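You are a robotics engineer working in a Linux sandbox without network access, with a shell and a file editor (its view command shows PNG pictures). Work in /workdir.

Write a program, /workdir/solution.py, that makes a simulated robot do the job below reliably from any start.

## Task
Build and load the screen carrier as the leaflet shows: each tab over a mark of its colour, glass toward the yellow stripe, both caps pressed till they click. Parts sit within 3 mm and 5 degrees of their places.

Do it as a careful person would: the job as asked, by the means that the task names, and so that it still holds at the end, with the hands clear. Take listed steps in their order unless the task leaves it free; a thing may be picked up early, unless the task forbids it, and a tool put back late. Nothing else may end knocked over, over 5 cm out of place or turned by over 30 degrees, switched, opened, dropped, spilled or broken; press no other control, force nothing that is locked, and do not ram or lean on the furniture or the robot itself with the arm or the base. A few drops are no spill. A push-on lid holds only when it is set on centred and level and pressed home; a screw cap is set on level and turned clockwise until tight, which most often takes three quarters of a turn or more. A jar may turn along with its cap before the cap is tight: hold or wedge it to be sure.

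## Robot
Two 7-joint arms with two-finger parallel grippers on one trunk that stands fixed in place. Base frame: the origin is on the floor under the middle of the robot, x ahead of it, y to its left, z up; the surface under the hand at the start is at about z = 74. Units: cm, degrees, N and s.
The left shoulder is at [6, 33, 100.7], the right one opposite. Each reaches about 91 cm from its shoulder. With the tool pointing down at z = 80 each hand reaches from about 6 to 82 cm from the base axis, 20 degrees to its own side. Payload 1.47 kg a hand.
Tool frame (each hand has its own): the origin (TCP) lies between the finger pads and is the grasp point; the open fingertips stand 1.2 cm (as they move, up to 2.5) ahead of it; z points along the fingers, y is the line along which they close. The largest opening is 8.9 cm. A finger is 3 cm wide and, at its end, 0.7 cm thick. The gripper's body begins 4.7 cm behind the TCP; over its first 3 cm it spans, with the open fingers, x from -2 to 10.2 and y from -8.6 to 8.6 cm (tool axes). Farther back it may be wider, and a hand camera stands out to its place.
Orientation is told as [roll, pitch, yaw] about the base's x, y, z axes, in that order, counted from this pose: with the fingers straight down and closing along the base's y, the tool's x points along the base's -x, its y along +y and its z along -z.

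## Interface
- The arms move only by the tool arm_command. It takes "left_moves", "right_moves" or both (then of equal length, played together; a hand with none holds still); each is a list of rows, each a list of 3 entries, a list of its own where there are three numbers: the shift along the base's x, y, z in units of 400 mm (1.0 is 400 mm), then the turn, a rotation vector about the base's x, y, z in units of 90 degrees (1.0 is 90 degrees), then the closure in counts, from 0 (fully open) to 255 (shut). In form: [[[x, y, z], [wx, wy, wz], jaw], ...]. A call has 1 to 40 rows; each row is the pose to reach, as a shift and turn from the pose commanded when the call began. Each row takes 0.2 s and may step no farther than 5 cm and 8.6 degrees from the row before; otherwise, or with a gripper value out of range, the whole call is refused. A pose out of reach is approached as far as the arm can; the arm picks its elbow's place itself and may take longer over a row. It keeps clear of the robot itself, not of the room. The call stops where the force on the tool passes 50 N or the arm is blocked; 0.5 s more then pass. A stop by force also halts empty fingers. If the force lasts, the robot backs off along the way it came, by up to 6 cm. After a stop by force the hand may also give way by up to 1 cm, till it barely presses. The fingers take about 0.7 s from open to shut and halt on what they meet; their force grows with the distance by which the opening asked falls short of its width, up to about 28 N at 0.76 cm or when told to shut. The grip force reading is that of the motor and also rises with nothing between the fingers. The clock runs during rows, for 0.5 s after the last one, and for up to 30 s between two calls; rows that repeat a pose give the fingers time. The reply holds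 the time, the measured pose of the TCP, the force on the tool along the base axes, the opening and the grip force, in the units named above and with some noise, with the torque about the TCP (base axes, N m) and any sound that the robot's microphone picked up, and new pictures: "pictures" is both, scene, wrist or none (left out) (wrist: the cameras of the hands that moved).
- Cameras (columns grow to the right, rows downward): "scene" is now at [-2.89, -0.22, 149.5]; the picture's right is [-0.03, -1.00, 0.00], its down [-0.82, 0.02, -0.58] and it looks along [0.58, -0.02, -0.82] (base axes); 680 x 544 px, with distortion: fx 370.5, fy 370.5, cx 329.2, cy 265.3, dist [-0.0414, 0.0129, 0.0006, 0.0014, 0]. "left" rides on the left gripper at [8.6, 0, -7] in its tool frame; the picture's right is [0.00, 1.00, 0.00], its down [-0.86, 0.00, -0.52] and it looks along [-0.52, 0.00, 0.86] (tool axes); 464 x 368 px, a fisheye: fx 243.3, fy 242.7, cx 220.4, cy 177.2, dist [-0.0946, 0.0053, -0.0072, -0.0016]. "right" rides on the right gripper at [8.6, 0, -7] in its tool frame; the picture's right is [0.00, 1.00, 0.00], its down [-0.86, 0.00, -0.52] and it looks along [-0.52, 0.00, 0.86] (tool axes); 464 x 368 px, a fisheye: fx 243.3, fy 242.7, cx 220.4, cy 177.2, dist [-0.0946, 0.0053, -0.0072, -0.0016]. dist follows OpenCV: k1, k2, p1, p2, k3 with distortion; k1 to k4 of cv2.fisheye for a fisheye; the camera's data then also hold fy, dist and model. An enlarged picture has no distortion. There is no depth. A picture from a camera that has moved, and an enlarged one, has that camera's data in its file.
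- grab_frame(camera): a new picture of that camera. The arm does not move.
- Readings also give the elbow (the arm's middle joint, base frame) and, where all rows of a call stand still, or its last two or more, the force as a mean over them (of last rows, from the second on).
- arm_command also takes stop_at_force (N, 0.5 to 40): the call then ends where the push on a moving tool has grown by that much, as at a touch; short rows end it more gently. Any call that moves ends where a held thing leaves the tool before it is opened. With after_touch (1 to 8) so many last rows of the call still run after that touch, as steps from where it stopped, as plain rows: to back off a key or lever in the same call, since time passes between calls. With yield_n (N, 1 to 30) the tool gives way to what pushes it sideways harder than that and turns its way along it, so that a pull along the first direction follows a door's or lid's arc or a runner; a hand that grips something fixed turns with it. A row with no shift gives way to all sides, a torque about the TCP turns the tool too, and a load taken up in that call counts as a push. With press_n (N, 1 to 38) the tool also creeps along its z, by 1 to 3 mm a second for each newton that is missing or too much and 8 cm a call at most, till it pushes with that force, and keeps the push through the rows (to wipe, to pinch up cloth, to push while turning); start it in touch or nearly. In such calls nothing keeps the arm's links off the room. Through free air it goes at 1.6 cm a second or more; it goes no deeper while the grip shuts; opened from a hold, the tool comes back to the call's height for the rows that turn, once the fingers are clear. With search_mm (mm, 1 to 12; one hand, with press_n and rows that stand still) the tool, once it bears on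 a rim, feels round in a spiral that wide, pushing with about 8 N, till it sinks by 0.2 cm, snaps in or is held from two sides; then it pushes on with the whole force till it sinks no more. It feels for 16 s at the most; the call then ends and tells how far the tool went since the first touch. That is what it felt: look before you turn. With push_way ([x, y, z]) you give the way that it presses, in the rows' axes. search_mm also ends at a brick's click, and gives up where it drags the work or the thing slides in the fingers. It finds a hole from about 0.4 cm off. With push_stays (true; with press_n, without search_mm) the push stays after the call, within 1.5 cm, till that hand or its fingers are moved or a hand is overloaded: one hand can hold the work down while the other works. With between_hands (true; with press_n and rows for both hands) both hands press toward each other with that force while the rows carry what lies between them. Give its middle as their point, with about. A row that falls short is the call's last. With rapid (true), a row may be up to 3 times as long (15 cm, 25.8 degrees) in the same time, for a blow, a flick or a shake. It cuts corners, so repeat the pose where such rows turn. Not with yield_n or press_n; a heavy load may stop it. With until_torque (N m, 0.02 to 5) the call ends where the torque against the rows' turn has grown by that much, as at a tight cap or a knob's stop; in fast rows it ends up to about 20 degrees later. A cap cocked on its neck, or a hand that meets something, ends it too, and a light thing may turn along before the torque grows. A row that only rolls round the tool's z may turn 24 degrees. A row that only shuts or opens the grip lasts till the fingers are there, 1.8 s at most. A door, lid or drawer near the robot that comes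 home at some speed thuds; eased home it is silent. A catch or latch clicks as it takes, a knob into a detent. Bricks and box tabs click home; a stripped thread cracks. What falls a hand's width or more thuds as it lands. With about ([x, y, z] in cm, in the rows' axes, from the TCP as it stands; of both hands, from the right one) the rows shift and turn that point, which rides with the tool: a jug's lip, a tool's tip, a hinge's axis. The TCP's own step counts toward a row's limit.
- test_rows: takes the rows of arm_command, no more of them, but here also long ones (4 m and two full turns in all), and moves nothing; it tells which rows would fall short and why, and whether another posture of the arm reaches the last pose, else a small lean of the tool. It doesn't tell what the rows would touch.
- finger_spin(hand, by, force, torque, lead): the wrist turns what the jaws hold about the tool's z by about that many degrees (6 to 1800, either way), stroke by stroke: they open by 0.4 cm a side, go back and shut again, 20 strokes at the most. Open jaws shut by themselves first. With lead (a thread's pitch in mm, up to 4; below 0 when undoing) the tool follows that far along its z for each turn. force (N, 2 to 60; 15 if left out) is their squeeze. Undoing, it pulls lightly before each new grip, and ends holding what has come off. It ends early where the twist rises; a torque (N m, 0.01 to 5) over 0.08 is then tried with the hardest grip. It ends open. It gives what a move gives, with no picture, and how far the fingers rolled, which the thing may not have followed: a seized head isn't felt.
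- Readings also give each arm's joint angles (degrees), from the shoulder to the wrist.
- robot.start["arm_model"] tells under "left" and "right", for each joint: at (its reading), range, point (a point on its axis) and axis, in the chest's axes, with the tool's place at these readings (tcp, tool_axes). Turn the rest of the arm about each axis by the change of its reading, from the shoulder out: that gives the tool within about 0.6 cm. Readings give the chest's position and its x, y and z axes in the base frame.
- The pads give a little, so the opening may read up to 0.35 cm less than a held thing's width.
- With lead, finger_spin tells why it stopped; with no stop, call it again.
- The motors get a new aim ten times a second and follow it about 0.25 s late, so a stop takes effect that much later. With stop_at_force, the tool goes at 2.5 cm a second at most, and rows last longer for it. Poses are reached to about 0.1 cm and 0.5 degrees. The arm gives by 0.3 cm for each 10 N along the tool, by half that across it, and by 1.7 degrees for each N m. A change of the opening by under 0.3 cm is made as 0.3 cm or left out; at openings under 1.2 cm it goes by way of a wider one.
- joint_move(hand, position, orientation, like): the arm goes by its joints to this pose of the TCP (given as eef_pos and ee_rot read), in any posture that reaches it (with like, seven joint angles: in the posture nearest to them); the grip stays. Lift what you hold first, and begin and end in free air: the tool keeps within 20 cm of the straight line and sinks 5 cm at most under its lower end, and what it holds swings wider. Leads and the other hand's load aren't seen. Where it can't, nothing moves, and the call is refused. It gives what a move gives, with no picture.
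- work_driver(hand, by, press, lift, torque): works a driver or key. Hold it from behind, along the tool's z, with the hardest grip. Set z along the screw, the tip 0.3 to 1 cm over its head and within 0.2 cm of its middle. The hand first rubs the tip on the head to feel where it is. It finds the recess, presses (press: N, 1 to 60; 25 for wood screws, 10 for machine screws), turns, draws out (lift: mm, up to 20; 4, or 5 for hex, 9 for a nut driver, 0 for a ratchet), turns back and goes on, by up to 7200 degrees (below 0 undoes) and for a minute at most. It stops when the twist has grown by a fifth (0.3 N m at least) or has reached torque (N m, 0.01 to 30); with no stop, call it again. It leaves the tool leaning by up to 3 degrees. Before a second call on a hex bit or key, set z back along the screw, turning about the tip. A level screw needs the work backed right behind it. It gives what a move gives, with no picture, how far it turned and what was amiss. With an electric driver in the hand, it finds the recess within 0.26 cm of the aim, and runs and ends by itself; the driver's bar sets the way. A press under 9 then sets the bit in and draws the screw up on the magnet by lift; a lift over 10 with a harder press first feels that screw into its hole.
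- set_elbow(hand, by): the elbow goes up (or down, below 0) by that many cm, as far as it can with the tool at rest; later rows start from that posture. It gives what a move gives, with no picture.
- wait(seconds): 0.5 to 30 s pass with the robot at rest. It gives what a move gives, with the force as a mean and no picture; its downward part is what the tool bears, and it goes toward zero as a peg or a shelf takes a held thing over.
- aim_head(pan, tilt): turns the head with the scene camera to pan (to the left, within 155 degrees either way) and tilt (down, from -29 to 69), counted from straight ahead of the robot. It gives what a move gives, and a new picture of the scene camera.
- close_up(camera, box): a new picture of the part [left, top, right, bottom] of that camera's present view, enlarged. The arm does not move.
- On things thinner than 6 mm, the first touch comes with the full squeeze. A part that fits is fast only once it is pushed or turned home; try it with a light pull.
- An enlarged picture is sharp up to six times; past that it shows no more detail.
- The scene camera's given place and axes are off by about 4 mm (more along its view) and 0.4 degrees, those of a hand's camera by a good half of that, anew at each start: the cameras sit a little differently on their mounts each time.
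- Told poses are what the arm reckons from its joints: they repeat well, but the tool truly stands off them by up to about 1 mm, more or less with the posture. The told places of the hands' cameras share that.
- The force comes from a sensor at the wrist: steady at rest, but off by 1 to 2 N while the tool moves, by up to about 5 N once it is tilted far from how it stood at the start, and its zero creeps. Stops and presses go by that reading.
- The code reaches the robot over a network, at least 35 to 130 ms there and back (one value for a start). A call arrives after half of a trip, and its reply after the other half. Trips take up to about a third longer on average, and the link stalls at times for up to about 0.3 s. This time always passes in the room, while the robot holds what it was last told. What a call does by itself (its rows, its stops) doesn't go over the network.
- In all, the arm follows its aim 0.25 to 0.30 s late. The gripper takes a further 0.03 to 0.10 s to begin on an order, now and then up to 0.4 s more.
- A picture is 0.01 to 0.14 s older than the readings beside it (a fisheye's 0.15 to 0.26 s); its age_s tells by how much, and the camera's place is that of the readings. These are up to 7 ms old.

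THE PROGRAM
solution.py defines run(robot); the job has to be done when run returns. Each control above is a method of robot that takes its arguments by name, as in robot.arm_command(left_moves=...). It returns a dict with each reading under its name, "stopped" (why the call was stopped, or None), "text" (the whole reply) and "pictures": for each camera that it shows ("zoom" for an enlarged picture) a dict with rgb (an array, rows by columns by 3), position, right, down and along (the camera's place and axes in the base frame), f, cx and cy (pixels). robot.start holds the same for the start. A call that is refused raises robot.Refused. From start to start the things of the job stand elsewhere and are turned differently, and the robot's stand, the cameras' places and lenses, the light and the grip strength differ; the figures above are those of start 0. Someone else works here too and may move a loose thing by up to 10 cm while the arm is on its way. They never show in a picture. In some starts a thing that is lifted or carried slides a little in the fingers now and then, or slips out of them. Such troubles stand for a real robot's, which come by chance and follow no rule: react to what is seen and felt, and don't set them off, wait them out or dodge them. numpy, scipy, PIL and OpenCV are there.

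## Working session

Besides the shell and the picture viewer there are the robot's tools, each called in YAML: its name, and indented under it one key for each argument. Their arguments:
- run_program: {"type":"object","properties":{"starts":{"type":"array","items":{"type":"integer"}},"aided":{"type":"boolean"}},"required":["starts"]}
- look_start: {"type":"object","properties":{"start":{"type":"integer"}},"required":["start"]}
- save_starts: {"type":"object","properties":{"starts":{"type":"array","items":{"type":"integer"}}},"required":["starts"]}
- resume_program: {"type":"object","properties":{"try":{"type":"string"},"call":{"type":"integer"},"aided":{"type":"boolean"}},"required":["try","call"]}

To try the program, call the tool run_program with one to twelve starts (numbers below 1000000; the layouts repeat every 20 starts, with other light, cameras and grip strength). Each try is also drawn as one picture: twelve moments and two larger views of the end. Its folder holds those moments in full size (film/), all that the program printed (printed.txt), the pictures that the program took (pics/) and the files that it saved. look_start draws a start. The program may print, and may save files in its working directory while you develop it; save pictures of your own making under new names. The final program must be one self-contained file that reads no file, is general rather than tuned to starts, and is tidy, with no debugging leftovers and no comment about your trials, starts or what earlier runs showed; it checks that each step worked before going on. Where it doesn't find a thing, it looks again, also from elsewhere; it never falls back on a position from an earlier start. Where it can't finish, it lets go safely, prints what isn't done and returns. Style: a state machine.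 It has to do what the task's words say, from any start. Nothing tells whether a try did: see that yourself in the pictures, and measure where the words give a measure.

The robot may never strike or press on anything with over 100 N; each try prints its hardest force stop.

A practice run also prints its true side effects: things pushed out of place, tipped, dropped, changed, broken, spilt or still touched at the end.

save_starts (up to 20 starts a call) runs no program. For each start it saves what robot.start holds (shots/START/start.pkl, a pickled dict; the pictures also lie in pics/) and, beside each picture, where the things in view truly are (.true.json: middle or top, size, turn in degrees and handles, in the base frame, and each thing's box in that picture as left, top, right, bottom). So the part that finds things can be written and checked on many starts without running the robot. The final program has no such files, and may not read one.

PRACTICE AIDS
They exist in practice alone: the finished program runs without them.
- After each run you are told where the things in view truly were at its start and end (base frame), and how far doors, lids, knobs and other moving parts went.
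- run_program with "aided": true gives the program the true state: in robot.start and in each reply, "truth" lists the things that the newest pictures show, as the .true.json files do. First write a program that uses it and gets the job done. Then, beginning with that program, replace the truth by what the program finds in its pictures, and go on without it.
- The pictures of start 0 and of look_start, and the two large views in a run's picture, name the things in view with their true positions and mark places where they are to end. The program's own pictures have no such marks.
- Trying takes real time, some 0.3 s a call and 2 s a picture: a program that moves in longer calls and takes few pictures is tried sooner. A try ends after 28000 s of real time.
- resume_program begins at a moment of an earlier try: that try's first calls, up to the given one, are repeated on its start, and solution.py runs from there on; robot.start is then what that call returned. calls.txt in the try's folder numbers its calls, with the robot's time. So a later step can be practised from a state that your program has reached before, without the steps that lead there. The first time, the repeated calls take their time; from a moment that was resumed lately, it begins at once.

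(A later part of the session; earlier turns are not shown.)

```bash
cd /workdir && cat src/g_job.py
```

```text
# ---------------------------------------------------------------- the job

VIEW_HEIGHT = TABLE + 15.2
OVER_A_HEAP = TABLE + 20.0
STATIONS = [(0, 0, 90), (-10, 0, 90), (0, 10, 180), (0, -10, 180), (-10, 0, 270), (0, 0, 270)]
NUDGES = [(0.0, 0.0, 0.0), (0.0, 0.0, 0.0), (0.0, 0.1, 0.0), (0.0, -0.1, 0.0), (0.0, 0.0, 0.5), (0.0, 0.0, -0.5),
          (0.2, 0.1, -0.5), (-0.2, -0.1, 0.5), (0.2, -0.1, -0.5), (-0.2, 0.1, 0.5),
          (0.0, 0.2, 0.0), (0.0, -0.2, 0.0), (0.4, 0.0, 0.0), (-0.4, 0.0, 0.0)]


class Job:
    """The state machine. Each state is a method that returns the state to go on with."""

    def __init__(self, robot):
        self.link = Link(robot)
        self.arms = {hand: Arm(self.link, hand) for hand in SHOULDERS}
        self.bench = Bench()
        self.scene_correction = np.eye(4)
        self.arm = self.part = self.seat = self.plan = self.lean = self.way = None
        self.span = 0.0
        self.slide = self.drag = np.zeros(3)
        self.failures, self.tried = Counter(), []
        self.random = np.random.default_rng(0)

    def run(self):
        state = self.find_base
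        while state:
            try:
                state = state()
            except Dropped:
                state = self.recover
            except (Trouble, self.link.robot.Refused) as trouble:
                state = self.give_up(trouble)

    def again(self, state, reason, limit=4):
        """Goes back to a state, unless the same thing has gone wrong too often in this step."""
        self.failures[reason] += 1
        if self.failures[reason] > limit:
            raise Trouble(reason)
        return state

    def use(self, hand, clear=CLEAR_HEIGHT):
        self.arms[other(hand)].park(clear)
        self.arm = self.arms[hand]

    @property
    def load(self):
        return self.arm and self.arm.load

    def check_hold(self):
        if self.arm.opening < self.span - 0.2 - 0.04 * self.span:
            raise Dropped

    # ------------------------------------------------------------ looking over the table

    def head_view(self, points, pieces=1):
        """A picture from the head, enlarged to these points."""
        view = Picture(self.link.call("aim_head", pan=0.0, tilt=48.0)["pictures"]["scene"])
        pixels = view.project(points)
        (left, top), (right, bottom) = np.clip([pixels.min(0), pixels.max(0)], 0, view.rgb.shape[1::-1])
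        cuts = np.linspace(left + 4, right - 4, pieces + 1)
        boxes = [[int(start - 4), int(top), int(end + 4), int(bottom)] for start, end in zip(cuts, cuts[1:])]
        picture = stitched([self.link.call("close_up", camera="scene", box=each)["pictures"]["zoom"] for each in boxes])
        picture.pose = picture.pose @ self.scene_correction
        return picture

    def overview(self, clear=CLEAR_HEIGHT):
        """The whole table, with both arms out of the way."""
        for arm in self.arms.values():
            arm.park(clear)
        return self.head_view([(30, 62, TABLE), (30, -62, TABLE), (105, 0, TABLE + 6)], 3)

    def views(self):
        """Pictures of the table: from the head, then from each hand at several places."""
        yield self.overview()
        if not self.load:
            for hand, shoulder in SHOULDERS.items():
                self.use(hand)
                for x, y in ((70, 0.9), (62, 1.5), (45, 1.2), (45, 0.3), (66, 0.2)):
                    place = np.array([x, y * shoulder[1], TABLE + 24])
                    tool = frame(*place, bearing(place - shoulder) + 180, 20.0) @ DOWN
                    self.arm.travel(within_reach(hand, tool), opening=FULL_OPENING)
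                    yield self.arm.look()

    def look_round(self, place, first):
        """Pictures of a place on the table from four sides."""
        place = np.array([*place[:2], TABLE + 3.0])
        self.use(min(SHOULDERS, key=lambda hand: norm(SHOULDERS[hand] - place)), OVER_A_HEAP)
        arm, pictures = self.arm, []
        for side in range(first, 360, 90):
            eye = place + 15.0 * direction(bearing(place - SHOULDERS[arm.hand]) + side) + (0.0, 0.0, 26.0)
            arm.travel(plan_view(arm.hand, eye, place, arm.pose, self.bench.obstacles()), FULL_OPENING, OVER_A_HEAP)
            pictures.append(arm.look())
        return pictures

    def find_base(self):
        for picture in self.views():
            if self.bench.find_base(picture, frame(*TABLE_MIDDLE), (30, 45), range(0, 360, 3)):
                return self.calibrate if not self.bench.built and not self.load else self.align
        raise Trouble("the base is not to be seen")

    def calibrate(self):
        """Each hand sees the base from several sides, which tells how the cameras sit on their mounts."""
        bench = self.bench
        for hand, shoulder in SHOULDERS.items():
            self.use(hand)
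            middle, sights = frame(*bench.base[:2, 3], VIEW_HEIGHT, bearing(bench.base[:3, 3] - shoulder)), []
            for out, aside, roll in STATIONS:
                tool = middle @ frame(out, aside, 0.0, roll) @ frame(x=3.0) @ DOWN
                self.arm.travel(within_reach(hand, tool, 63.0), opening=FULL_OPENING)
                sights.append(look_for(self.arm.look(), BASE.patches, BASE.edges, bench.base, 3.0, range(-4, 5),
                                       (0.5, 0.5, 0.3, 2.0, 0.5, 0.5)))
            solution = all(sights) and hand_eye([sight.matches[0] for sight in sights], levelled(sights[-1].pose, TABLE))
            if not solution:
                return self.again(self.find_base, "the hands do not see the base where it should be")
            bench.base, correction = solution
            self.arm.camera_correction = self.arm.camera_correction @ correction
        return self.arrange

    def arrange(self):
        """Lines the head's camera up with the hands, and decides whether the base must come nearer."""
        bench, picture = self.bench, self.overview()
        seen = look_for(picture, BASE.patches, BASE.edges, bench.base, 3.5, range(-3, 4), FROM_AFAR, 0.3)
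        if not seen:
            return self.again(self.find_base, "the head does not see the base where it should be")
        correction = inverse(picture.pose) @ bench.base @ inverse(seen.pose) @ picture.pose
        self.scene_correction, picture.pose = self.scene_correction @ correction, picture.pose @ correction
        bench.take_stock(picture)
        self.drag = plan_drag(bench.holder, bench.screens()) if bench.screens() else np.zeros(3)
        parts = [Part(part.kind, shifted(part.pose, self.drag * part.kind.is_screen)) for part in bench.loose]
        self.slide = plan_slide(picture, bench.base, parts, bench.todo)
        return self.slide_base if self.slide.any() else self.choose

    def slide_base(self):
        """Hooks the base's far edge with both fingers and draws it nearer."""
        bench = self.bench
        hand, hooks = plan_hook(bench.base, self.slide, bench.obstacles()[1:])
        self.use(hand)
        arm, goal = self.arm, shifted(bench.base, self.slide)
        arm.travel(within_reach(hand, raised(hooks[0], 3.0)), opening=HOOK_OPENING)
        if not arm.feel(hooks[0], force=5.0):
            slack = -1.3 * unit(self.slide)
            arm.feel(*(pose for hook in hooks[1:] for pose in (hook, shifted(hook, slack))), force=20.0)
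        arm.move(shifted(arm.pose, (0.8, 0.0, 0.3)), within_reach(hand, shifted(arm.pose, (0.8, 0.0, 3.0))))
        arm.travel(self.view_from(frame(*goal[:3, 3], heading(arm.aim @ DOWN)) @ DOWN), opening=FULL_OPENING)
        if not bench.find_base(arm.look(), goal, 12.0, range(-20, 21, 2)):
            return self.again(self.find_base, "the base is lost from sight")
        if distance(bench.base, goal) > 2.0:
            return self.again(self.arrange, "the base does not come nearer")
        return self.choose

    def survey(self):
        """Looks for the parts that the next step needs."""
        kind = self.bench.todo[0].kind
        for picture in self.views():
            self.bench.take_stock(picture)
            if self.bench.missing(kind) <= 0:
                return self.choose
        self.bench.vacant.clear()
        return self.again(self.survey, f"a {kind.name} is not to be seen", 1)

    # ------------------------------------------------------------ taking a part

    def choose(self):
        """Picks the part, the hand and the grip for the leaflet's next step."""
        bench = self.bench
        if not bench.todo:
            return self.finish
        self.seat, kind = bench.todo[0], bench.todo[0].kind
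        if self.drag.any():
            self.part, self.plan = plan_drag_grip(bench.screens())
        elif bench.missing(kind) > 0:
            return self.survey
        else:
            parts = [part for part in bench.loose if part.kind is kind]
            seats = [Part(kind, bench.base @ step.pose) for step in bench.todo if step.kind is kind]
            things = bench.fixtures() + bench.loose if kind in (BAR, CAP) else ()
            self.part, _, self.plan = plan_kind(parts, seats, things, bench.standing_screens())[0]
        if self.plan.cost >= IMPOSSIBLE:
            return self.recover
        self.use(self.plan.hand)
        return self.find_screen if self.part.kind.is_screen else self.find_part

    def view_from(self, tool):
        return within_reach(self.arm.hand, raised(tool, max(0.0, VIEW_HEIGHT - tool[2, 3])))

    def beside(self, tool):
        """A screen is seen from beside its plane, where its tab shows its face."""
        aside = tool[:3, 1] * np.sign(tool[:3, 1] @ (SHOULDERS[self.arm.hand] - tool[:3, 3]))
        return shifted(tool, 6 * aside - 3 * tool[:3, 0])

    def find_part(self):
        self.arm.travel(self.view_from(self.part.pose @ self.plan.grip), opening=FULL_OPENING)
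        self.lean, before, reason = np.zeros(3), self.part.pose, f"the {self.part.kind.name} is not where it was seen"
        if not self.bench.follow_part(self.arm.look(), self.part):
            self.bench.forget(self.part)
            return self.again(self.survey, reason, 6)
        return self.grasp if mismatch(self.part.kind, before, self.part.pose) < 1.8 else self.again(self.choose, reason, 6)

    def find_screen(self):
        view = self.view_from(self.beside(self.part.pose @ self.plan.grip))
        self.arm.travel(view, opening=self.part.kind.openings[0])
        self.lean = self.bench.follow_screen(self.arm.look(), self.part)
        if self.lean is not None:
            return self.grasp
        self.bench.find_holder(self.overview())
        return self.again(self.choose, f"the {self.part.kind.name} is not where it was seen")

    def grasp(self):
        arm, kind = self.arm, self.part.kind
        tool = self.part.pose @ self.plan.grip
        above = within_reach(arm.hand, raised(shifted(tool, self.lean), self.plan.depth + 1.0))
        arm.grip(kind.openings[0])
        arm.travel(above)
        arm.settle(above)
        blocked = arm.feel(shifted(tool, self.lean), force=6.0)
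        if not blocked:
            arm.grip(0.0, by=-self.lean)
        if blocked or not arm.pinches(kind.size[1]):
            arm.grip(kind.openings[0])
            arm.move(above)
            return self.again(self.choose, f"the fingers miss the {kind.name}")
        if self.drag.any():
            return self.drag_holder
        x, _, z, _, pitch, _ = unframe(inverse(arm.pose) @ tool)
        arm.load, self.span = Part(kind, frame(x, 0.0, z, pitch=pitch) @ inverse(self.plan.seat_grip)), kind.size[1]
        arm.move(within_reach(arm.hand, raised(arm.aim, 2.0)), pace=0.7, rest=0)
        return self.align

    def drag_holder(self):
        """Draws the holder nearer by its nearest screen, so that the farthest comes within reach."""
        arm, start = self.arm, self.arm.pose
        arm.feel(shifted(arm.aim, self.drag), force=14.0, pace=0.4)
        moved = (arm.pose - start)[:3, 3] * (1, 1, 0)
        arm.grip(self.part.kind.openings[0], by=(arm.pose - arm.aim)[:3, 3])
        arm.move(raised(arm.aim, 5.0), pace=1.0, rest=0)
        self.bench.place_holder(shifted(self.bench.holder, moved))
        self.drag = np.zeros(3)
        return self.choose

    # ------------------------------------------------------------ setting it in

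    def align(self):
        """Holds the part over its seat, and sees both in one picture."""
        arm, bench, kind = self.arm, self.bench, self.seat.kind
        height = kind.entry + HOVER + {CAP: 2.0, RAIL: 5.0 * bench.panels_lean}.get(kind, 0.0)
        view = raised(bench.base @ self.seat.pose @ inverse(arm.load.pose), height)
        if kind is BAR:
            view = shifted(view, 3.5 * view[:3, 1])
        arm.travel(within_reach(arm.hand, view))
        self.check_hold()
        picture = arm.look()
        before, arm.load.pose = arm.load.pose, see_load(picture, kind, arm.pose, arm.load.pose)
        if mismatch(kind, before, arm.load.pose) > 1.0:
            return self.again(self.inspect, f"the {kind.name} slides in the fingers")
        picture = picture.behind(boxes_of([arm.load], arm.pose))
        if not bench.follow_base(picture, bench.base):
            return self.again(self.find_base, "the carrier is not where it was seen")
        self.way = bench.way_in(picture, self.seat)
        return self.insert

    def insert(self):
        arm, kind, target = self.arm, self.seat.kind, self.way[-1]
        reason = f"the {kind.name} does not go in"
        along, across, yaw = NUDGES[self.failures[reason]]
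        nudge = target @ frame(along, across, 0.0, yaw) @ inverse(target)
        above, *way, home = [nudge @ pose @ inverse(arm.load.pose) for pose in self.way]
        arm.move(above, pace=1.5)
        arm.settle(above)
        arm.feel(*way, raised(home, -0.3), force=4.5 if kind.is_screen else 10.0, pace=0.35)
        if kind is CAP and 0.4 < (arm.pose - home)[2, 3] < 1.5:
            arm.move(arm.aim, press_n=10.0, search_mm=4.0, push_way=[0.0, 0.0, -1.0])
        if (arm.pose - home)[2, 3] < 0.2 + 0.3 * kind.entry:
            return self.release
        arm.move(raised(arm.aim, (above - arm.aim)[2, 3]), pace=1.0)
        doubtful = self.failures[reason] % 4 == 2 and kind is not CAP
        return self.again(self.inspect if doubtful else self.align, reason, len(NUDGES) - 1)

    def release(self):
        arm, kind, u = self.arm, self.seat.kind, self.seat.pose[0, 3]
        beside_rail = kind.is_screen and abs(u) > SLOTS[-2] + 1.0
        away = -0.2 * np.sign(u) * beside_rail * self.bench.base[:3, 0]
        self.part.pose, arm.load = self.way[-1], None
        arm.grip(kind.openings[1], by=(arm.pose - arm.aim)[:3, 3] + away)
        arm.move(within_reach(arm.hand, raised(arm.aim, kind.depth + 1.0)), pace=1.0, rest=0)
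        return self.check

    def check(self):
        """Sees from above that the part sits in its place."""
        arm, bench, kind = self.arm, self.bench, self.seat.kind
        view = raised(arm.aim, 3.0)
        if kind.is_screen or kind is RAIL:
            arm.travel(self.view_from(self.beside(view)))
        else:
            arm.travel(self.view_from(view), FULL_OPENING)
        return self.secure if bench.sits(arm.look(), self.seat) else self.recover

    def secure(self):
        """A cap is pushed down its pin with the shut fingertips till it clicks."""
        if self.seat.kind is not CAP or "snap" in self.link.sounds:
            return self.tick_off
        hand, tool = plan_press(self.part.pose, self.arm.hand, self.arm.pose)
        self.use(hand)
        arm = self.arm
        arm.travel(raised(tool, 1.0), opening=0.0)
        arm.feel(raised(tool, -0.6), force=6.0)
        for _ in range(9):
            if "snap" in self.link.sounds or arm.force[2] > 42.0 or arm.move(raised(arm.aim, -0.5), pace=0.25, rest=0):
                break
        arm.move(raised(tool, 1.0), pace=0.7, rest=0)
        return self.check if "snap" in self.link.sounds else self.again(self.check, "the cap does not click", 3)

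    def tick_off(self):
        self.bench.fill(self.seat, self.part)
        self.failures, self.tried, self.link.sounds = Counter(), [], []
        return self.choose

    # ------------------------------------------------------------ getting a part back

    def recover(self):
        """Looks from all sides for a part that has left the fingers or does not sit as it should."""
        bench, part, kind = self.bench, self.part, self.part.kind
        expected = [part.pose, bench.base @ self.seat.pose]
        if self.load:
            expected.insert(0, self.arm.pose @ self.load.pose)
            self.arm.load = None
        pictures, place, things = [], expected[0], bench.surroundings(part)
        for attempt in range(4):
            pictures = pictures[-4:] + self.look_round(place[:3, 3], 45 - 45 * (attempt % 2))
            sight = locate(pictures, kind, [place, *expected], things, self.random)
            if sight and sight.support > SURE and merit_of(sight) > 1.5:
                part.pose = laid_flat(kind, sight.pose)
                if bench.is_seated(part.pose, self.seat):
                    return self.secure
                return self.again(self.salvage, f"the {kind.name} cannot be taken up again", 6)
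            if attempt:
                sight = locate([self.overview(OVER_A_HEAP)], kind, expected, things, self.random, 60.0)
                place = sight.pose if sight else place
        raise Trouble(f"the {kind.name} is lost from sight")

    def salvage(self):
        """Takes the part up as it lies, and draws it clear."""
        part, kind, obstacles = self.part, self.part.kind, boxes_of(self.bench.surroundings(self.part))
        hand, grip = plan_salvage(self.bench.goal(self.seat), part.pose, obstacles, self.tried)
        if grip.costs >= IMPOSSIBLE:
            raise Trouble(f"the {kind.name} lies out of reach")
        clear = max(CLEAR_HEIGHT, corners_of(boxes_of([part]))[:, 2].max() + 2.0)
        self.use(hand, clear)
        arm, tool, self.span = self.arm, part.pose @ grip.tools, grip.spans
        self.tried.append(tool)
        arm.travel(tool @ frame(z=-5.0), grip.openings, clear)
        if self.take(arm, tool, grip):
            arm.load = Part(kind, pinched(kind, inverse(arm.pose) @ part.pose, self.span))
            for way in ways_out(arm.load, arm.pose, self.span, obstacles)[:4]:
                if not arm.feel(shifted(arm.aim, 7.0 * way), force=9.0):
                    return self.inspect
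                arm.move(shifted(arm.aim, -0.5 * way))
            part.pose, arm.load = arm.pose @ arm.load.pose, None
        arm.grip(grip.openings)
        arm.feel(arm.aim @ frame(z=-5.0), force=9.0)
        return self.recover

    @staticmethod
    def take(arm, tool, grip):
        """Feels its way in along the fingers and shuts them. Tells whether they hold the part."""
        arm.settle(arm.aim)
        growth = fingertip(grip.spans) - fingertip(grip.openings)
        touched = arm.feel(tool @ frame(z=1.5 * growth), force=3.5, pace=0.4)
        short = (tool - arm.pose)[:3, 3] @ tool[:3, 2]
        if short > 0.7:
            return False
        arm.grip(0.0, by=-tool[:3, 2] * growth * (0.7 if touched else 1.0))
        return arm.pinches(grip.spans, 0.9)

    def inspect(self):
        """Shows the part to the head from both sides, to see how it sits between the fingers."""
        arm, kind, views = self.arm, self.part.kind, []
        tools = [frame(50.0, 0.3 * SHOULDERS[arm.hand][1], MEETING_HEIGHT, yaw) @ DOWN for yaw in (-90, 90)]
        for tool in sorted(tools, key=lambda tool: abs(posture(arm.hand, tool)[2] - arm.roll)):
            arm.travel(arm.lifted(tool, CLEAR_HEIGHT))
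            self.check_hold()
            room = [(pose, low - 3.0, high + 3.0) for pose, low, high in boxes_of([arm.load], arm.pose)]
            picture = self.head_view(corners_of(room))
            views.append(see_in_hand(picture, arm.load, arm.pose, self.span, self.bench.surroundings(self.part)))
        flips = list(zip(*views))
        sights = max(flips, key=lambda flip: sum(map(merit_of, flip)) + (flip is flips[0]))
        seen = [sight.pose for sight in sights if sight.support > 0.4] or [arm.load.pose]
        held = pinched(kind, halfway(seen[0], seen[-1]), self.span)
        holds = np.array([held @ frame(yaw=turn) for turn in kind.turns])
        goal = self.bench.goal(self.seat)
        costs = goal.directly(arm.hand, inverse(holds))
        arm.load.pose = holds[costs.argmin()]
        return self.align if costs.min() < goal.least_cost + HANDOVER else self.hand_over

    def hand_over(self):
        """The other hand takes the part by a better grip."""
        giver, taker, kind = self.arm, self.arms[other(self.arm.hand)], self.part.kind
        grip, pose = plan_handover(self.bench.goal(self.seat), giver.hand, giver.load, self.span)
        if grip.costs >= IMPOSSIBLE:
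            raise Trouble(f"the {kind.name} cannot be turned the right way")
        giver.travel(pose @ inverse(giver.load.pose))
        tool = giver.pose @ giver.load.pose @ grip.tools
        taker.travel(tool @ frame(z=-12.0), grip.openings)
        self.check_hold()
        if self.take(taker, tool, grip):
            taker.load = Part(kind, pinched(kind, inverse(taker.pose) @ giver.pose @ giver.load.pose, grip.spans))
            giver.load, self.arm, free, opening, self.span = None, taker, giver, self.span + 2.0, grip.spans
        else:
            free, opening = taker, grip.openings
        free.grip(opening)
        free.move(free.aim @ frame(z=-12.0), pace=1.5)
        free.park()
        return self.again(self.inspect, f"the hands cannot pass the {kind.name} on", 5)

    # ------------------------------------------------------------ the end

    def set_down(self, tools):
        """Lays the load on a free spot of the table, with the tool in one of these attitudes."""
        arm = self.arm
        tool = plan_set_down(arm.hand, arm.load, tools, self.bench.surroundings(self.part)[1:])
        arm.travel(raised(tool, 2.0))
        arm.feel(raised(tool, -1.5), force=3.0)
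        self.part.pose, arm.load = arm.pose @ arm.load.pose, None
        arm.grip(self.span + 2.0)
        arm.move(raised(arm.aim, 6.0), pace=1.0)

    def give_up(self, trouble):
        """Lets go safely and tells what is left to do."""
        print(f"Stopped because {trouble}. Not done:", ", ".join(step.kind.name for step in self.bench.todo))
        with suppress(Trouble, Dropped, self.link.robot.Refused):
            if self.load:
                self.set_down([frame(yaw=yaw) @ DOWN for yaw in range(0, 360, 45)])
        for arm in self.arms.values():
            with suppress(Trouble, Dropped, self.link.robot.Refused):
                arm.park(OVER_A_HEAP)

    def finish(self):
        for arm in self.arms.values():
            arm.park()
        print("The carrier is built and loaded.")


def run(robot):
    Job(robot).run()
```

```bash
cd /workdir && cat src/b_volume.py dev/tail.py; cat dev/tally.sh dev/salv.sh dev/resume.sh dev/ed.py dev/cases.py dev/mod.py
```

```text
# ---------------------------------------------------------------- bodies that may lie any way round

TINTS = [*HUES, "black", "plain", "grey", "white"]
LOOKALIKES = {"black": ["plain"], "plain": ["black", "grey", "white"],
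              "grey": ["plain", "white", "black"], "white": ["plain", "grey"]}


def block(tint, xs, ys, zs):
    """A coloured box, from its extents along the three axes."""
    return tint, *np.array([xs, ys, zs], float).T


def buried(points, blocks):
    return np.any([np.all((points > low) & (points < high), axis=-1) for _, low, high in blocks], axis=0)


def faces(blocks):
    """The colour, centre, normal and two half sides of each face that is more than a line."""
    for (tint, low, high), axis, side in itertools.product(blocks, range(3), (-1, 1)):
        out, first, second = np.roll(np.diag(high - low) / 2, -axis, axis=0)
        if min(first.sum(), second.sum()) > 0.06:
            yield tint, (low + high) / 2 + side * out, side * unit(out), first, side * second


def skin_of(blocks, spacing=0.35):
    """Samples of a body's surface. Each row holds a point, its normal, its area and its colour."""
    rows = []
    for tint, centre, normal, *sides in faces(blocks):
        counts = np.ceil(2 * np.linalg.norm(sides, axis=1) / spacing)
        shares = list(itertools.product(*((2 * np.arange(count) + 1) / count - 1 for count in counts)))
        points, area = centre + np.array(shares) @ sides, 4 * np.linalg.norm(np.cross(*sides)) / len(shares)
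        rows += [[*point, *normal, area, TINTS.index(tint)] for point in points[~buried(points + 0.005 * normal, blocks)]]
    return np.array(rows)


def contour_of(blocks):
    """The edges of a body's faces, for fitting from any side."""
    rows = []
    for tint, centre, normal, *sides in faces(blocks):
        edges = outline(centre + np.array([(-1, -1), (1, -1), (1, 1), (-1, 1)]) @ sides, tint, normal=normal)
        points, out = edges[:, :3], 0.005 * edges[:, 6:9]
        alike = [each for each in blocks if each[0] == tint]
        beneath, beyond = points + out - 0.05 * normal, points + out - 0.005 * normal
        edges[:, 15] = ~buried(beneath, blocks)
        rows.append(edges[~buried(points - out + 0.005 * normal, blocks) & ~buried(beyond, alike)])
    return np.vstack(rows)


def corners_of(boxes):
    return np.vstack([carry(pose, list(itertools.product(*zip(low, high)))) for pose, low, high in boxes])


def overlap(boxes, obstacles, margin=0.0):
    """How deep the boxes get into the obstacles and the margin round them, in all.

    Each is a pose with two corners. The boxes may have many poses each, and there is a sum for each of them.
    """
    total = np.zeros(boxes[0][0].shape[:-2])
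    for (poses, low, high), (pose, other_low, other_high) in itertools.product(boxes, obstacles):
        local, half, other_half = inverse(pose) @ poses, (high - low) / 2, (other_high - other_low) / 2
        offset = carry(local, [low + half]).reshape(*total.shape, 3) - other_low - other_half
        near = np.all(np.abs(offset) < other_half + np.abs(local[..., :3, :3]) @ half + margin, axis=-1)
        if near.any():
            turns = local[near][:, :3, :3]
            own = np.swapaxes(turns, 1, 2)
            crossed = [unit(np.cross(own, axis) + 1e-6) for axis in np.eye(3)]
            axes = np.concatenate([own, np.broadcast_to(np.eye(3), own.shape), *crossed], axis=1)
            gaps = np.abs(dot(axes, offset[near][:, None])) - np.abs(axes @ turns) @ half - np.abs(axes) @ other_half
            total[near] += np.maximum(0.0, margin - gaps.max(axis=1))
    return total


class Clues:
    """What a picture shows beyond the known blocks: for each colour, from -1 (not here) to 1 (here, and new)."""

    def __init__(self, picture, known):
        self.picture, self.eye = picture, picture.pose[:3, 3]
        size = picture.rgb.shape[1::-1]
        step = picture.focal[0] / 100
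        rays = picture.rays(np.stack(np.meshgrid(*(np.arange(step / 2, side, step) for side in size)), -1))
        depths = np.array([pierce(self.eye, rays, pose, low, high) for pose, _, low, high in known])
        shown = np.array([tint for _, tint, _, _ in known])[depths.argmin(axis=0)]
        seen = picture.sees(self.eye + 20.0 * rays)

        def full(layer):
            return cv2.resize(np.float32(layer), size, interpolation=cv2.INTER_NEAREST)

        self.depth = full(ndimage.minimum_filter(np.where(seen, depths.min(axis=0), 0.0), 2))
        self.gains = np.array([
            picture.tint(tint) * (2 - full(ndimage.maximum_filter(np.isin(shown, [tint, "any", *LOOKALIKES.get(tint, [])]), 5))) - 1
            for tint in TINTS])
        logs = cv2.GaussianBlur(np.log(picture.rgb + 25), (0, 0), 0.8)
        slopes = np.gradient(logs, axis=1) + 1j * np.gradient(logs, axis=0)
        grain = np.sum(slopes ** 2, axis=2) / (np.sum(np.abs(slopes) ** 2, axis=2) + 0.003)
        self.grain = ndimage.gaussian_filter(grain, 1.2)    # each edge's normal, with its angle doubled

    def find(self, points):
        """The points' pixels, their rows and columns, and whether they are in open view."""
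        pixels = self.picture.project(points)
        cells = tuple(np.clip(pixels[..., 1 - k] + 0.5, 0, self.depth.shape[k] - 1).astype(int) for k in (0, 1))
        return pixels, cells, norm(points - self.eye) < self.depth[cells] + 0.8

    def gain(self, points, tints):
        _, cells, in_view = self.find(points)
        return self.gains[(tints, *cells)] * in_view

    def colours(self, poses, skin, strictness):
        """For each pose, the area of the skin that the picture bears out, less that which it denies."""
        facing = np.maximum(0.0, dot(unit(carry(inverse(poses), [self.eye]) - skin[:, :3]), skin[:, 3:6]))
        gains = self.gain(carry(poses, skin[:, :3]), skin[:, 7].astype(int))
        return (np.maximum(-strictness, gains) * facing) @ skin[:, 6]

    def lines(self, poses, edges):
        """For each pose, the share of the edges that run along edges of the picture."""
        pixels, cells, in_view = self.find(carry(poses, edges[:, :3]))
        along = unit(self.picture.project(carry(poses, edges[:, :3] + 0.1 * edges[:, 3:6])) - pixels) @ (1, -1j)
        usable = clean(edges, carry(inverse(poses), [self.eye])) & in_view
        return np.mean(-(self.grain[cells] * along ** 2).real * usable, axis=1)



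STATES_DEV = "find_base calibrate survey choose find_part find_screen grasp align insert secure release check finish slide_base slide_holder arrange recover drag_holder press_top inspect salvage hand_over right_cap".split()

# ======================= development logging
import sys as _sys, time as _time, os as _os, pickle as _pickle
_LOG = open("log.txt", "w")
_S = {"n": 0, "pic": 0, "job": None, "truth": None, "k": 0}
def L(*a):
    _LOG.write(" ".join(str(x) for x in a) + "\n"); _LOG.flush()
def F(v, n=2):
    return "[" + " ".join(f"{x:.{n}f}" for x in np.ravel(v)) + "]"
_call = Link.call
def call(self, control, **a):
    try: r = _call(self, control, **a)
    except self.robot.Refused as e:
        L("    REFUSED", control, str(e)[:300]); raise
    _S["n"] += 1
    if r.get("pictures"): _S["pic"] = _S["n"]
    hand = next((h for h in SHOULDERS if f"{h}_moves" in a), None)
    if hand:
        g = lambda k: r[f"{hand}_{k}"]
        extra = {k: v for k, v in a.items() if not k.endswith("_moves")}
        snd = [l for l in r["text"].split("\n") if any(w in l.lower() for w in ("sound", "click", "thud", "heard", "micro", "search", "felt", "touch", "sank"))]
        L(f"    #{_S['n']} t{r['time']:.0f} {hand[0]} n{len(a[hand+'_moves'])}", F(g("eef_pos")), F(g("ee_rot"), 1), "F", F(g("wrist_force"), 1), "M", F(g("moment")), "o", g("opening"), ("J" + F(g("joint angles"), 0)) if len(a[hand+'_moves']) > 9 or "out of reach" in r["text"] else "", "OOR" * ("out of reach" in r["text"]), extra or "", (r["stopped"] or "").replace("stopped in ","").replace("the force on the tool","force")[:70], snd or "")
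    elif control not in ("grab_frame", "close_up"):
        L(f"    #{_S['n']} {control}", a, r.get("stopped") or "", *([f"t{r['time']:.0f}", F(r[a['hand']+'_eef_pos']), "J" + F(r[a['hand']+'_joint angles'], 0)] if "hand" in a else []))
    if r.get("pictures") and r.get("truth"):
        _S["truth"] = r["truth"]; _S.setdefault("all", {})[_S["n"]] = r["truth"]
        j = _S["job"]
        if j is not None and j.load:
            k = j.seat.kind; p = j.arm.pose @ j.load.pose
            t = truth_near(k, p)
            if t: L("      held truth: rel", F(t[0]), "yaw", f"{t[1]:.1f}", "tilt", t[2], f"own {np.degrees(np.arccos(np.clip(p[2,2],-1,1))):.0f}")
    return r
Link.call = call
_NAMES = {"base": ("carrier base", 90, -0.8), "side panel": ("ribbed", 270, 3.3), "cross rail": ("notched", 0, 0.7), "keeper bar": ("keeper", 90, 0.5), "cap": ("cap", 0, 0.85), "screen holder": ("screen holder", 0, -1.1)}
for _c, _h in TAB_HEIGHTS.items(): _NAMES[f"{_c} screen"] = (_c, 180, (7.4 - _h) / 2)
def truth_near(kind, pose):
    name, dyaw, dz = _NAMES[kind.name]
    c = carry(pose, (0, 0, -dz))
    T = [t for t in _S["truth"] or [] if name in t["name"]]
    if not T: return None
    t = min(T, key=lambda t: np.linalg.norm(t["centre"] - c))
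    return pose[:3, :3].T @ (t["centre"] - c), (t["yaw"] + dyaw - heading(pose) + 90) % 180 - 90, t["tilt"]
_KINDS = [BASE, HOLDER, PANEL, RAIL, BAR, CAP, *SCREENS.values()]
_fit = fit
def fit(pictures, edges, guess, freedom, reach=0.4, **kw):
    picture = pictures[0]
    r = _fit(pictures, edges, guess, freedom, reach, **kw)
    if _S.get("quiet"): return r
    kind = next((k for k in _KINDS if k.edges is edges or k.__dict__.get('contour') is edges), None)
    t = kind and truth_near(kind, r.pose)
    _S["k"] += 1
    L(f"      fit{_S['k']} pic{_S['pic']} {kind.name if kind else 'group'} sup {r.support:.2f} of {r.visible} moved", F(unframe(inverse(guess) @ r.pose)), "at", F(unframe(r.pose)[:4]), f"truth {F(t[0])} {t[1]:.1f} tilt {t[2]}" if t else "")
    _pickle.dump(dict(pic=_S["pic"], cam=picture.pose, focal=picture.focal, centre=picture.centre, fisheye=picture.fisheye, blockers=list(picture.blockers), edges=edges, guess=guess, pose=r.pose, freedom=freedom, reach=reach, shape=picture.rgb.shape), _FITS); _FITS.flush()
    return r
_FITS = open("fits.pkl", "wb")
_see_load = see_load
def see_load(picture, kind, tool, held):
    _S["quiet"] = True; r = _see_load(picture, kind, tool, held); _S["quiet"] = False
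    t = truth_near(kind, tool @ r)
    L("      load moved", F(unframe(inverse(held) @ r)), f"truth {F(t[0])} {t[1]:.1f} tilt {t[2]}" if t else "")
    return r
_see_panel = Bench.see_panel
def see_panel(self, picture, seat):
    _S["quiet"] = True; r = _see_panel(self, picture, seat); _S["quiet"] = False
    t = truth_near(PANEL, r.pose)
    L(f"      panel sup {r.support:.2f} of {r.visible} off", F(unframe(inverse(self.base @ seat.pose) @ r.pose)[:2]), f"truth {F(t[0])} tilt {t[2]}" if t else "")
    return r
Bench.see_panel = see_panel
_search = search
def search(picture, patches, centre, *a, **kw):
    t0 = _time.process_time()
    r = _search(picture, patches, centre, *a, **kw)
    kind = next((k for k in _KINDS if k.patches is patches), None)
    L(f"      search pic{_S['pic']} {kind.name if kind else 'group'} {_time.process_time()-t0:.1f}s", *[f"{s:.2f}{F(unframe(p)[[0,1,3]],1)}" for s, p in r])
    return r
def _wrap_state(name):
    f = getattr(Job, name)
    def g(self):
        _S["job"] = self
        L(name, self.bench.todo[0].kind.name if self.bench.todo else "", f"step {len(self.bench.built)}")
        r = f(self)
        if name == "choose" and self.plan is not None: L("      plan", self.plan.hand, f"{self.plan.cost:.1f}", F(unframe(self.plan.grip @ DOWN), 1), F(unframe(self.plan.seat_grip @ DOWN), 1))
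        if name == "calibrate": L("      cameras", *[F(unframe(a.camera_correction)) for a in self.arms.values()], F(unframe(self.bench.base)))
        if name == 'arrange': L('      slide', F(self.slide), 'drag', F(self.drag))
        if name == "inspect" and self.load:
            t = truth_near(self.load.kind, self.arm.pose @ self.load.pose); L("      in hand", F(unframe(inverse(self.load.pose) @ DOWN), 1), "truth", t and F(t[0]), t and f"{t[1]:.1f}", "->", r.__name__)
        if name == "insert": L("      short", "ok" if r.__name__ == "release" else "STUCK")
        return r
    g.__name__ = name; setattr(Job, name, g)
import inspect as _inspect
for _n in STATES_DEV:
    if hasattr(Job, _n): _wrap_state(_n)
_again = Job.again
def again(self, state, reason, *a, **k):
    L("!! AGAIN", reason); print("again:", len(self.bench.built), reason)
    return _again(self, state, reason, *a, **k)
Job.again = again



def _quiet(f):
    def g(*a, **k):
        q = _S.get("quiet"); _S["quiet"] = True
        try: return f(*a, **k)
        finally: _S["quiet"] = q
    return g
_locate = _quiet(locate)
def locate(pictures, kind, expected, things, *a):
    r = _locate(pictures, kind, expected, things, *a)
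    _S["case"] = _S.get("case", 0) + 1
    j = _S["job"]; b = j.bench; P = lambda parts: [(p.kind.name, p.pose) for p in parts]
    _pickle.dump(dict(pictures=[_plain(p) for p in pictures], head=None, base=b.base, holder=b.holder, rack=b.rack, leaflet=b.leaflet, built=P(b.built), todo=P(b.todo),
                      loose=P([p for p in b.loose if p is not j.part]), part=P([j.part])[0], seat=P([j.seat])[0], last_seen=expected[0], found=r and r.pose,
                      truth={k: v for k, v in _S["all"].items() if k > _S["n"] - 40}), open(f"case{_S['case']}.pkl", "wb"))
    t = r and truth_near(kind, r.pose)
    L(f"      locate case{_S['case']}", r and f"sup {r.support:.2f} of {r.visible} at {F(unframe(r.pose), 1)}", t and f"truth {F(t[0])} tilt {t[2]} own {np.degrees(np.arccos(np.clip(r.pose[2,2],-1,1))):.0f}")
    return r
_see_in_hand = _quiet(see_in_hand)
def see_in_hand(picture, load, tool, span, things):
    r = _see_in_hand(picture, load, tool, span, things)
    _S["hand"] = _S.get("hand", 0) + 1
    _pickle.dump(dict(picture=_plain(picture), kind=load.kind.name, held=load.pose, tool=tool, span=span, things=[(p.kind.name, p.pose) for p in things], found=[s.pose for s in r], truth=_S["truth"]), open(f"hand{_S['hand']}.pkl", "wb"))
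    t = truth_near(load.kind, tool @ r[0].pose)
    L(f"      hand{_S['hand']}", *[f"{s.support:.2f}/{s.visible}" for s in r], "moved", F(unframe(inverse(load.pose) @ r[0].pose), 1), t and f"truth {F(t[0])} {t[1]:.1f}")
    return r
_plan_salvage, _plan_handover = plan_salvage, plan_handover
def plan_salvage(goal, pose, *a):
    h, g = _plan_salvage(goal, pose, *a)
    L("      grip", h, f"c{g.costs:.1f} span {g.spans} ov {overlap(g.sweep(pose, (0, 2, 5)), a[0]):.1f} tip", F((g.tools @ (0, 0, 2.5, 1))[:3], 1), "dir", F(g.tools[:3, 2], 1), "at", F((pose @ g.tools)[:3, 3]), F((pose @ g.tools)[:3, 2], 1))
    return h, g
def plan_handover(goal, hand, load, span):
    g, X = _plan_handover(goal, hand, load, span)
    L("      pass", f"c{g.costs:.1f} tip", F((g.tools @ (0, 0, 2.5, 1))[:3], 1), "dir", F(g.tools[:3, 2], 1), "A", F((X @ inverse(load.pose))[:3, 2], 1), "B", F((X @ g.tools)[:3, 3]), F((X @ g.tools)[:3, 2], 1))
    return g, X
def _plain(p): return dict(rgb=p.rgb.astype(np.uint8), focal=p.focal, centre=p.centre, fisheye=p.fisheye, pose=p.pose, blockers=list(p.blockers))
_give_up = Job.give_up
def give_up(self, trouble):
    L("GIVE UP", trouble)
    return _give_up(self, trouble)
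Job.give_up = give_up

# ---- injected drops
DROP_STEPS = lambda rng: sorted(rng.choice(range(4, 11), 3, replace=False))
STOP_AFTER = 11
SEED = 0
_travel, _init, _choose = Arm.travel, Job.__init__, Job.choose
def init(self, robot):
    _init(self, robot)
    _S["rng"] = np.random.default_rng(int(abs(sum(robot.start["left_eef_pos"]) * 1000 + sum(robot.start["right_eef_pos"]) * 37)) + sum(int(p["rgb"][::9, ::9].sum()) for p in robot.start["pictures"].values()) + SEED)
    _S["drops"] = list(DROP_STEPS(_S["rng"])); L("drops", _S["drops"])
Job.__init__ = init
Job.choose = lambda self: None if len(self.bench.built) >= STOP_AFTER else _choose(self)
def travel(self, tool, opening=None, clear=CLEAR_HEIGHT):
    j = _S["job"]
    if self.load and len(j.bench.built) in _S["drops"] and distance(tool, self.pose) > 5:
        _S["drops"].remove(len(j.bench.built))
        poses = self.route(tool, clear)
        k = int(_S["rng"].integers(3, max(4, min(len(poses) - 2, 22))))
        rows = []
        for i, p in enumerate(poses[:k + 2]):
            turn = Rotation.from_matrix(p[:3, :3] @ self.aim[:3, :3].T).as_rotvec(degrees=True)
            rows.append([((p[:3, 3] - self.aim[:3, 3]) / 40).tolist(), (turn / 90).tolist(), SHUT if i < k else int(255 * (1 - (self.opening + 1.0) / 8.89))])
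        L("INJECT drop at row", k, "of", len(poses)); print("inject", len(j.bench.built), k, len(poses))
        self.link.call("arm_command", **{f"{self.hand}_moves": rows})
        self.jaw, self.aim = rows[-1][2], self.pose
        raise Dropped
    return _travel(self, tool, opening, clear)
Arm.travel = travel


# ---- saved states, for resuming
import io as _io, base64 as _b64
_NAMED = {k.name: k for k in _KINDS + [RACK, LEAFLET]}
class _P(_pickle.Pickler):
    def persistent_id(self, o): return ("kind", o.name) if isinstance(o, Kind) else ("part", o.kind.name, o.pose) if isinstance(o, Part) else None
class _U(_pickle.Unpickler):
    def persistent_load(self, p): return _NAMED[p[1]] if p[0] == "kind" else Part(_NAMED[p[1]], p[2])
_choose2 = Job.choose
def choose(self):
    f = f"state{len(self.bench.built)}.pkl"
    if not _os.path.exists(f):
        _P(open(f, "wb")).dump(dict(n=_S["n"], bench=vars(self.bench), scene=self.scene_correction, drag=self.drag, arms={h: (a.jaw, a.aim, a.camera_correction) for h, a in self.arms.items()}))
        L("STATE", len(self.bench.built), "call", _S["n"])
    return _choose2(self)
Job.choose = choose
RESUME = None
_find_base = Job.find_base
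def find_base(self):
    global RESUME
    if not RESUME: return _find_base(self)
    d = _U(_io.BytesIO(_b64.b64decode(RESUME))).load(); RESUME = None
    vars(self.bench).update(d["bench"]); self.scene_correction, self.drag = d["scene"], d["drag"]; _S["n"] = d["n"]; _S["job"] = self
    for h, a in self.arms.items(): a.jaw, a.aim, a.camera_correction = d["arms"][h]
    return self.choose
Job.find_base = find_base
#!/bin/bash
# tally.sh RUNPREFIX: one line a start
for d in /workdir/runs/$1*; do echo -n "$(basename $d | sed s/start//): "; awk '
/^STATE/{printf "|%s", $2} /INJECT/{printf " I"} /left the tool/{printf " DROP"} /^recover/{printf " r"} /^salvage/{printf " s"} /^inspect/{printf " i"} /^hand_over/{printf " H"} /^(free|drag_free|shove)/{printf " P"} /^(right_cap|stand_cap)/{printf " U"}
/^survey/{printf " sv"} /^find_base/{if (NR>5) printf " fb"} /STUCK/{printf " x"} /      grip /{printf "%s", $3} /fingers miss/{printf " miss"} /not where/{printf " nw"} /slides in/{printf " sl"} /not click/{printf " nc"} /^GIVE/{printf " %s", $0} /^finish/{printf " DONE"}' $d/log.txt | sed 's/\(|[0-9]*\)\(|[0-9]*\)*\(|[0-9]*\)/\3/g'; echo; done
#!/bin/bash
# salv.sh RUN STEP [lines]: the salvage attempts of that step
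awk -v s="step $2\$" '/^[a-z_]+ /{on=($0~s); st=$1} on&&(/locate|      grip|in hand|      pass|      hand[0-9]|      shove/||(st~/salvage|shove/&&/^    #/&&!/ J\[/))' /workdir/runs/$1/log.txt | sed 's/ M \[[^]]*\]//; s/{.stop_at_force.: \([0-9.]*\)}/saf\1/; s/(\(left\|right\) hand)//; s/force changed.*/STOP/; s/-0\.00/0/g; s/0\.00/0/g; s/ t[0-9]* / /; s/  */ /g' | cut -c1-160 | head -${3:-24}
#!/bin/bash
# resume.sh RUN STEP [extra.py]: builds solution.py to go on from that saved state; prints the call
cd /workdir; ./build.sh >/dev/null
echo "RESUME = '$(base64 -w0 runs/$1/state$2.pkl)'" >> solution.py
[ -n "$3" ] && cat $3 >> solution.py
grep "STATE $2 " runs/$1/log.txt
def sub(f,a,b,n=1):
    f=f if '/' in f else next(__import__('glob').iglob(f'/workdir/src/{f}*'))
    s=open(f).read(); assert s.count(a)>=1,(f,a); open(f,'w').write(s.replace(a,b) if n==0 else s.replace(a,b,n))
def between(f,a,b,new):
    f=f if '/' in f else next(__import__('glob').iglob(f'/workdir/src/{f}*'))
    s=open(f).read(); i=s.index(a); j=s.index(b,i) if b else len(s); open(f,'w').write(s[:i]+new+s[j:])
import sys,glob,pickle; sys.path.insert(0,'/workdir/dev')
from mod import *
from PIL import Image
KINDS={k.name:k for k in [BASE,HOLDER,PANEL,RAIL,BAR,CAP,*SCREENS.values()]}
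def pic(d):
    p=Picture.__new__(Picture); p.__dict__.update(d); p.rgb=p.rgb.astype(np.float32); p.tints={}; return p
def load(f):
    d=pickle.load(open(f,'rb')); P=lambda l:[Part(KINDS[n],p) for n,p in l]
    b=Bench(); b.base,b.holder,b.leaflet,b.built,b.todo,b.loose=d['base'],d['holder'],d['leaflet'],P(d['built']),P(d['todo']),P(d['loose'])
    d['bench']=b; d['pictures']=[pic(x) for x in d['pictures']]; d['head']=d['head'] and pic(d['head']); d['kind']=KINDS[d['part'][0]]
    d['name']=f.split('/')[-2].replace('start','')+f.split('/')[-1][4:-4].replace('1','').rjust(0)
    return d
def files(pats): return [f for p in pats.split(',') for f in sorted(glob.glob(f'/workdir/runs/{p}/case*.pkl'))]
def grid(ims,cols,f='/workdir/view/a.png'):
    h=max(i.shape[0] for i in ims); w=max(i.shape[1] for i in ims)
    ims=[np.pad(i,((0,h-i.shape[0]),(0,w-i.shape[1]),(0,0))) for i in ims]; ims+=[ims[0]*0]*(-len(ims)%cols)
    Image.fromarray(np.vstack([np.hstack(ims[k:k+cols]) for k in range(0,len(ims),cols)])).save(f)
if __name__=='__main__':
    ims=[]; which=[int(k) for k in sys.argv[2].split(',')]
    for f in files(sys.argv[1]):
        d=load(f)
        for k in which:
            im=d['pictures'][k].rgb.astype(np.uint8)[:300].copy(); cv2.putText(im,d['name'],(4,16),0,.6,(255,0,255),2); ims.append(im)
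    grid(ims,4)
import glob
exec(''.join(open(f).read() for f in sorted(glob.glob('/workdir/src/[a-f]_*.py'))))
```

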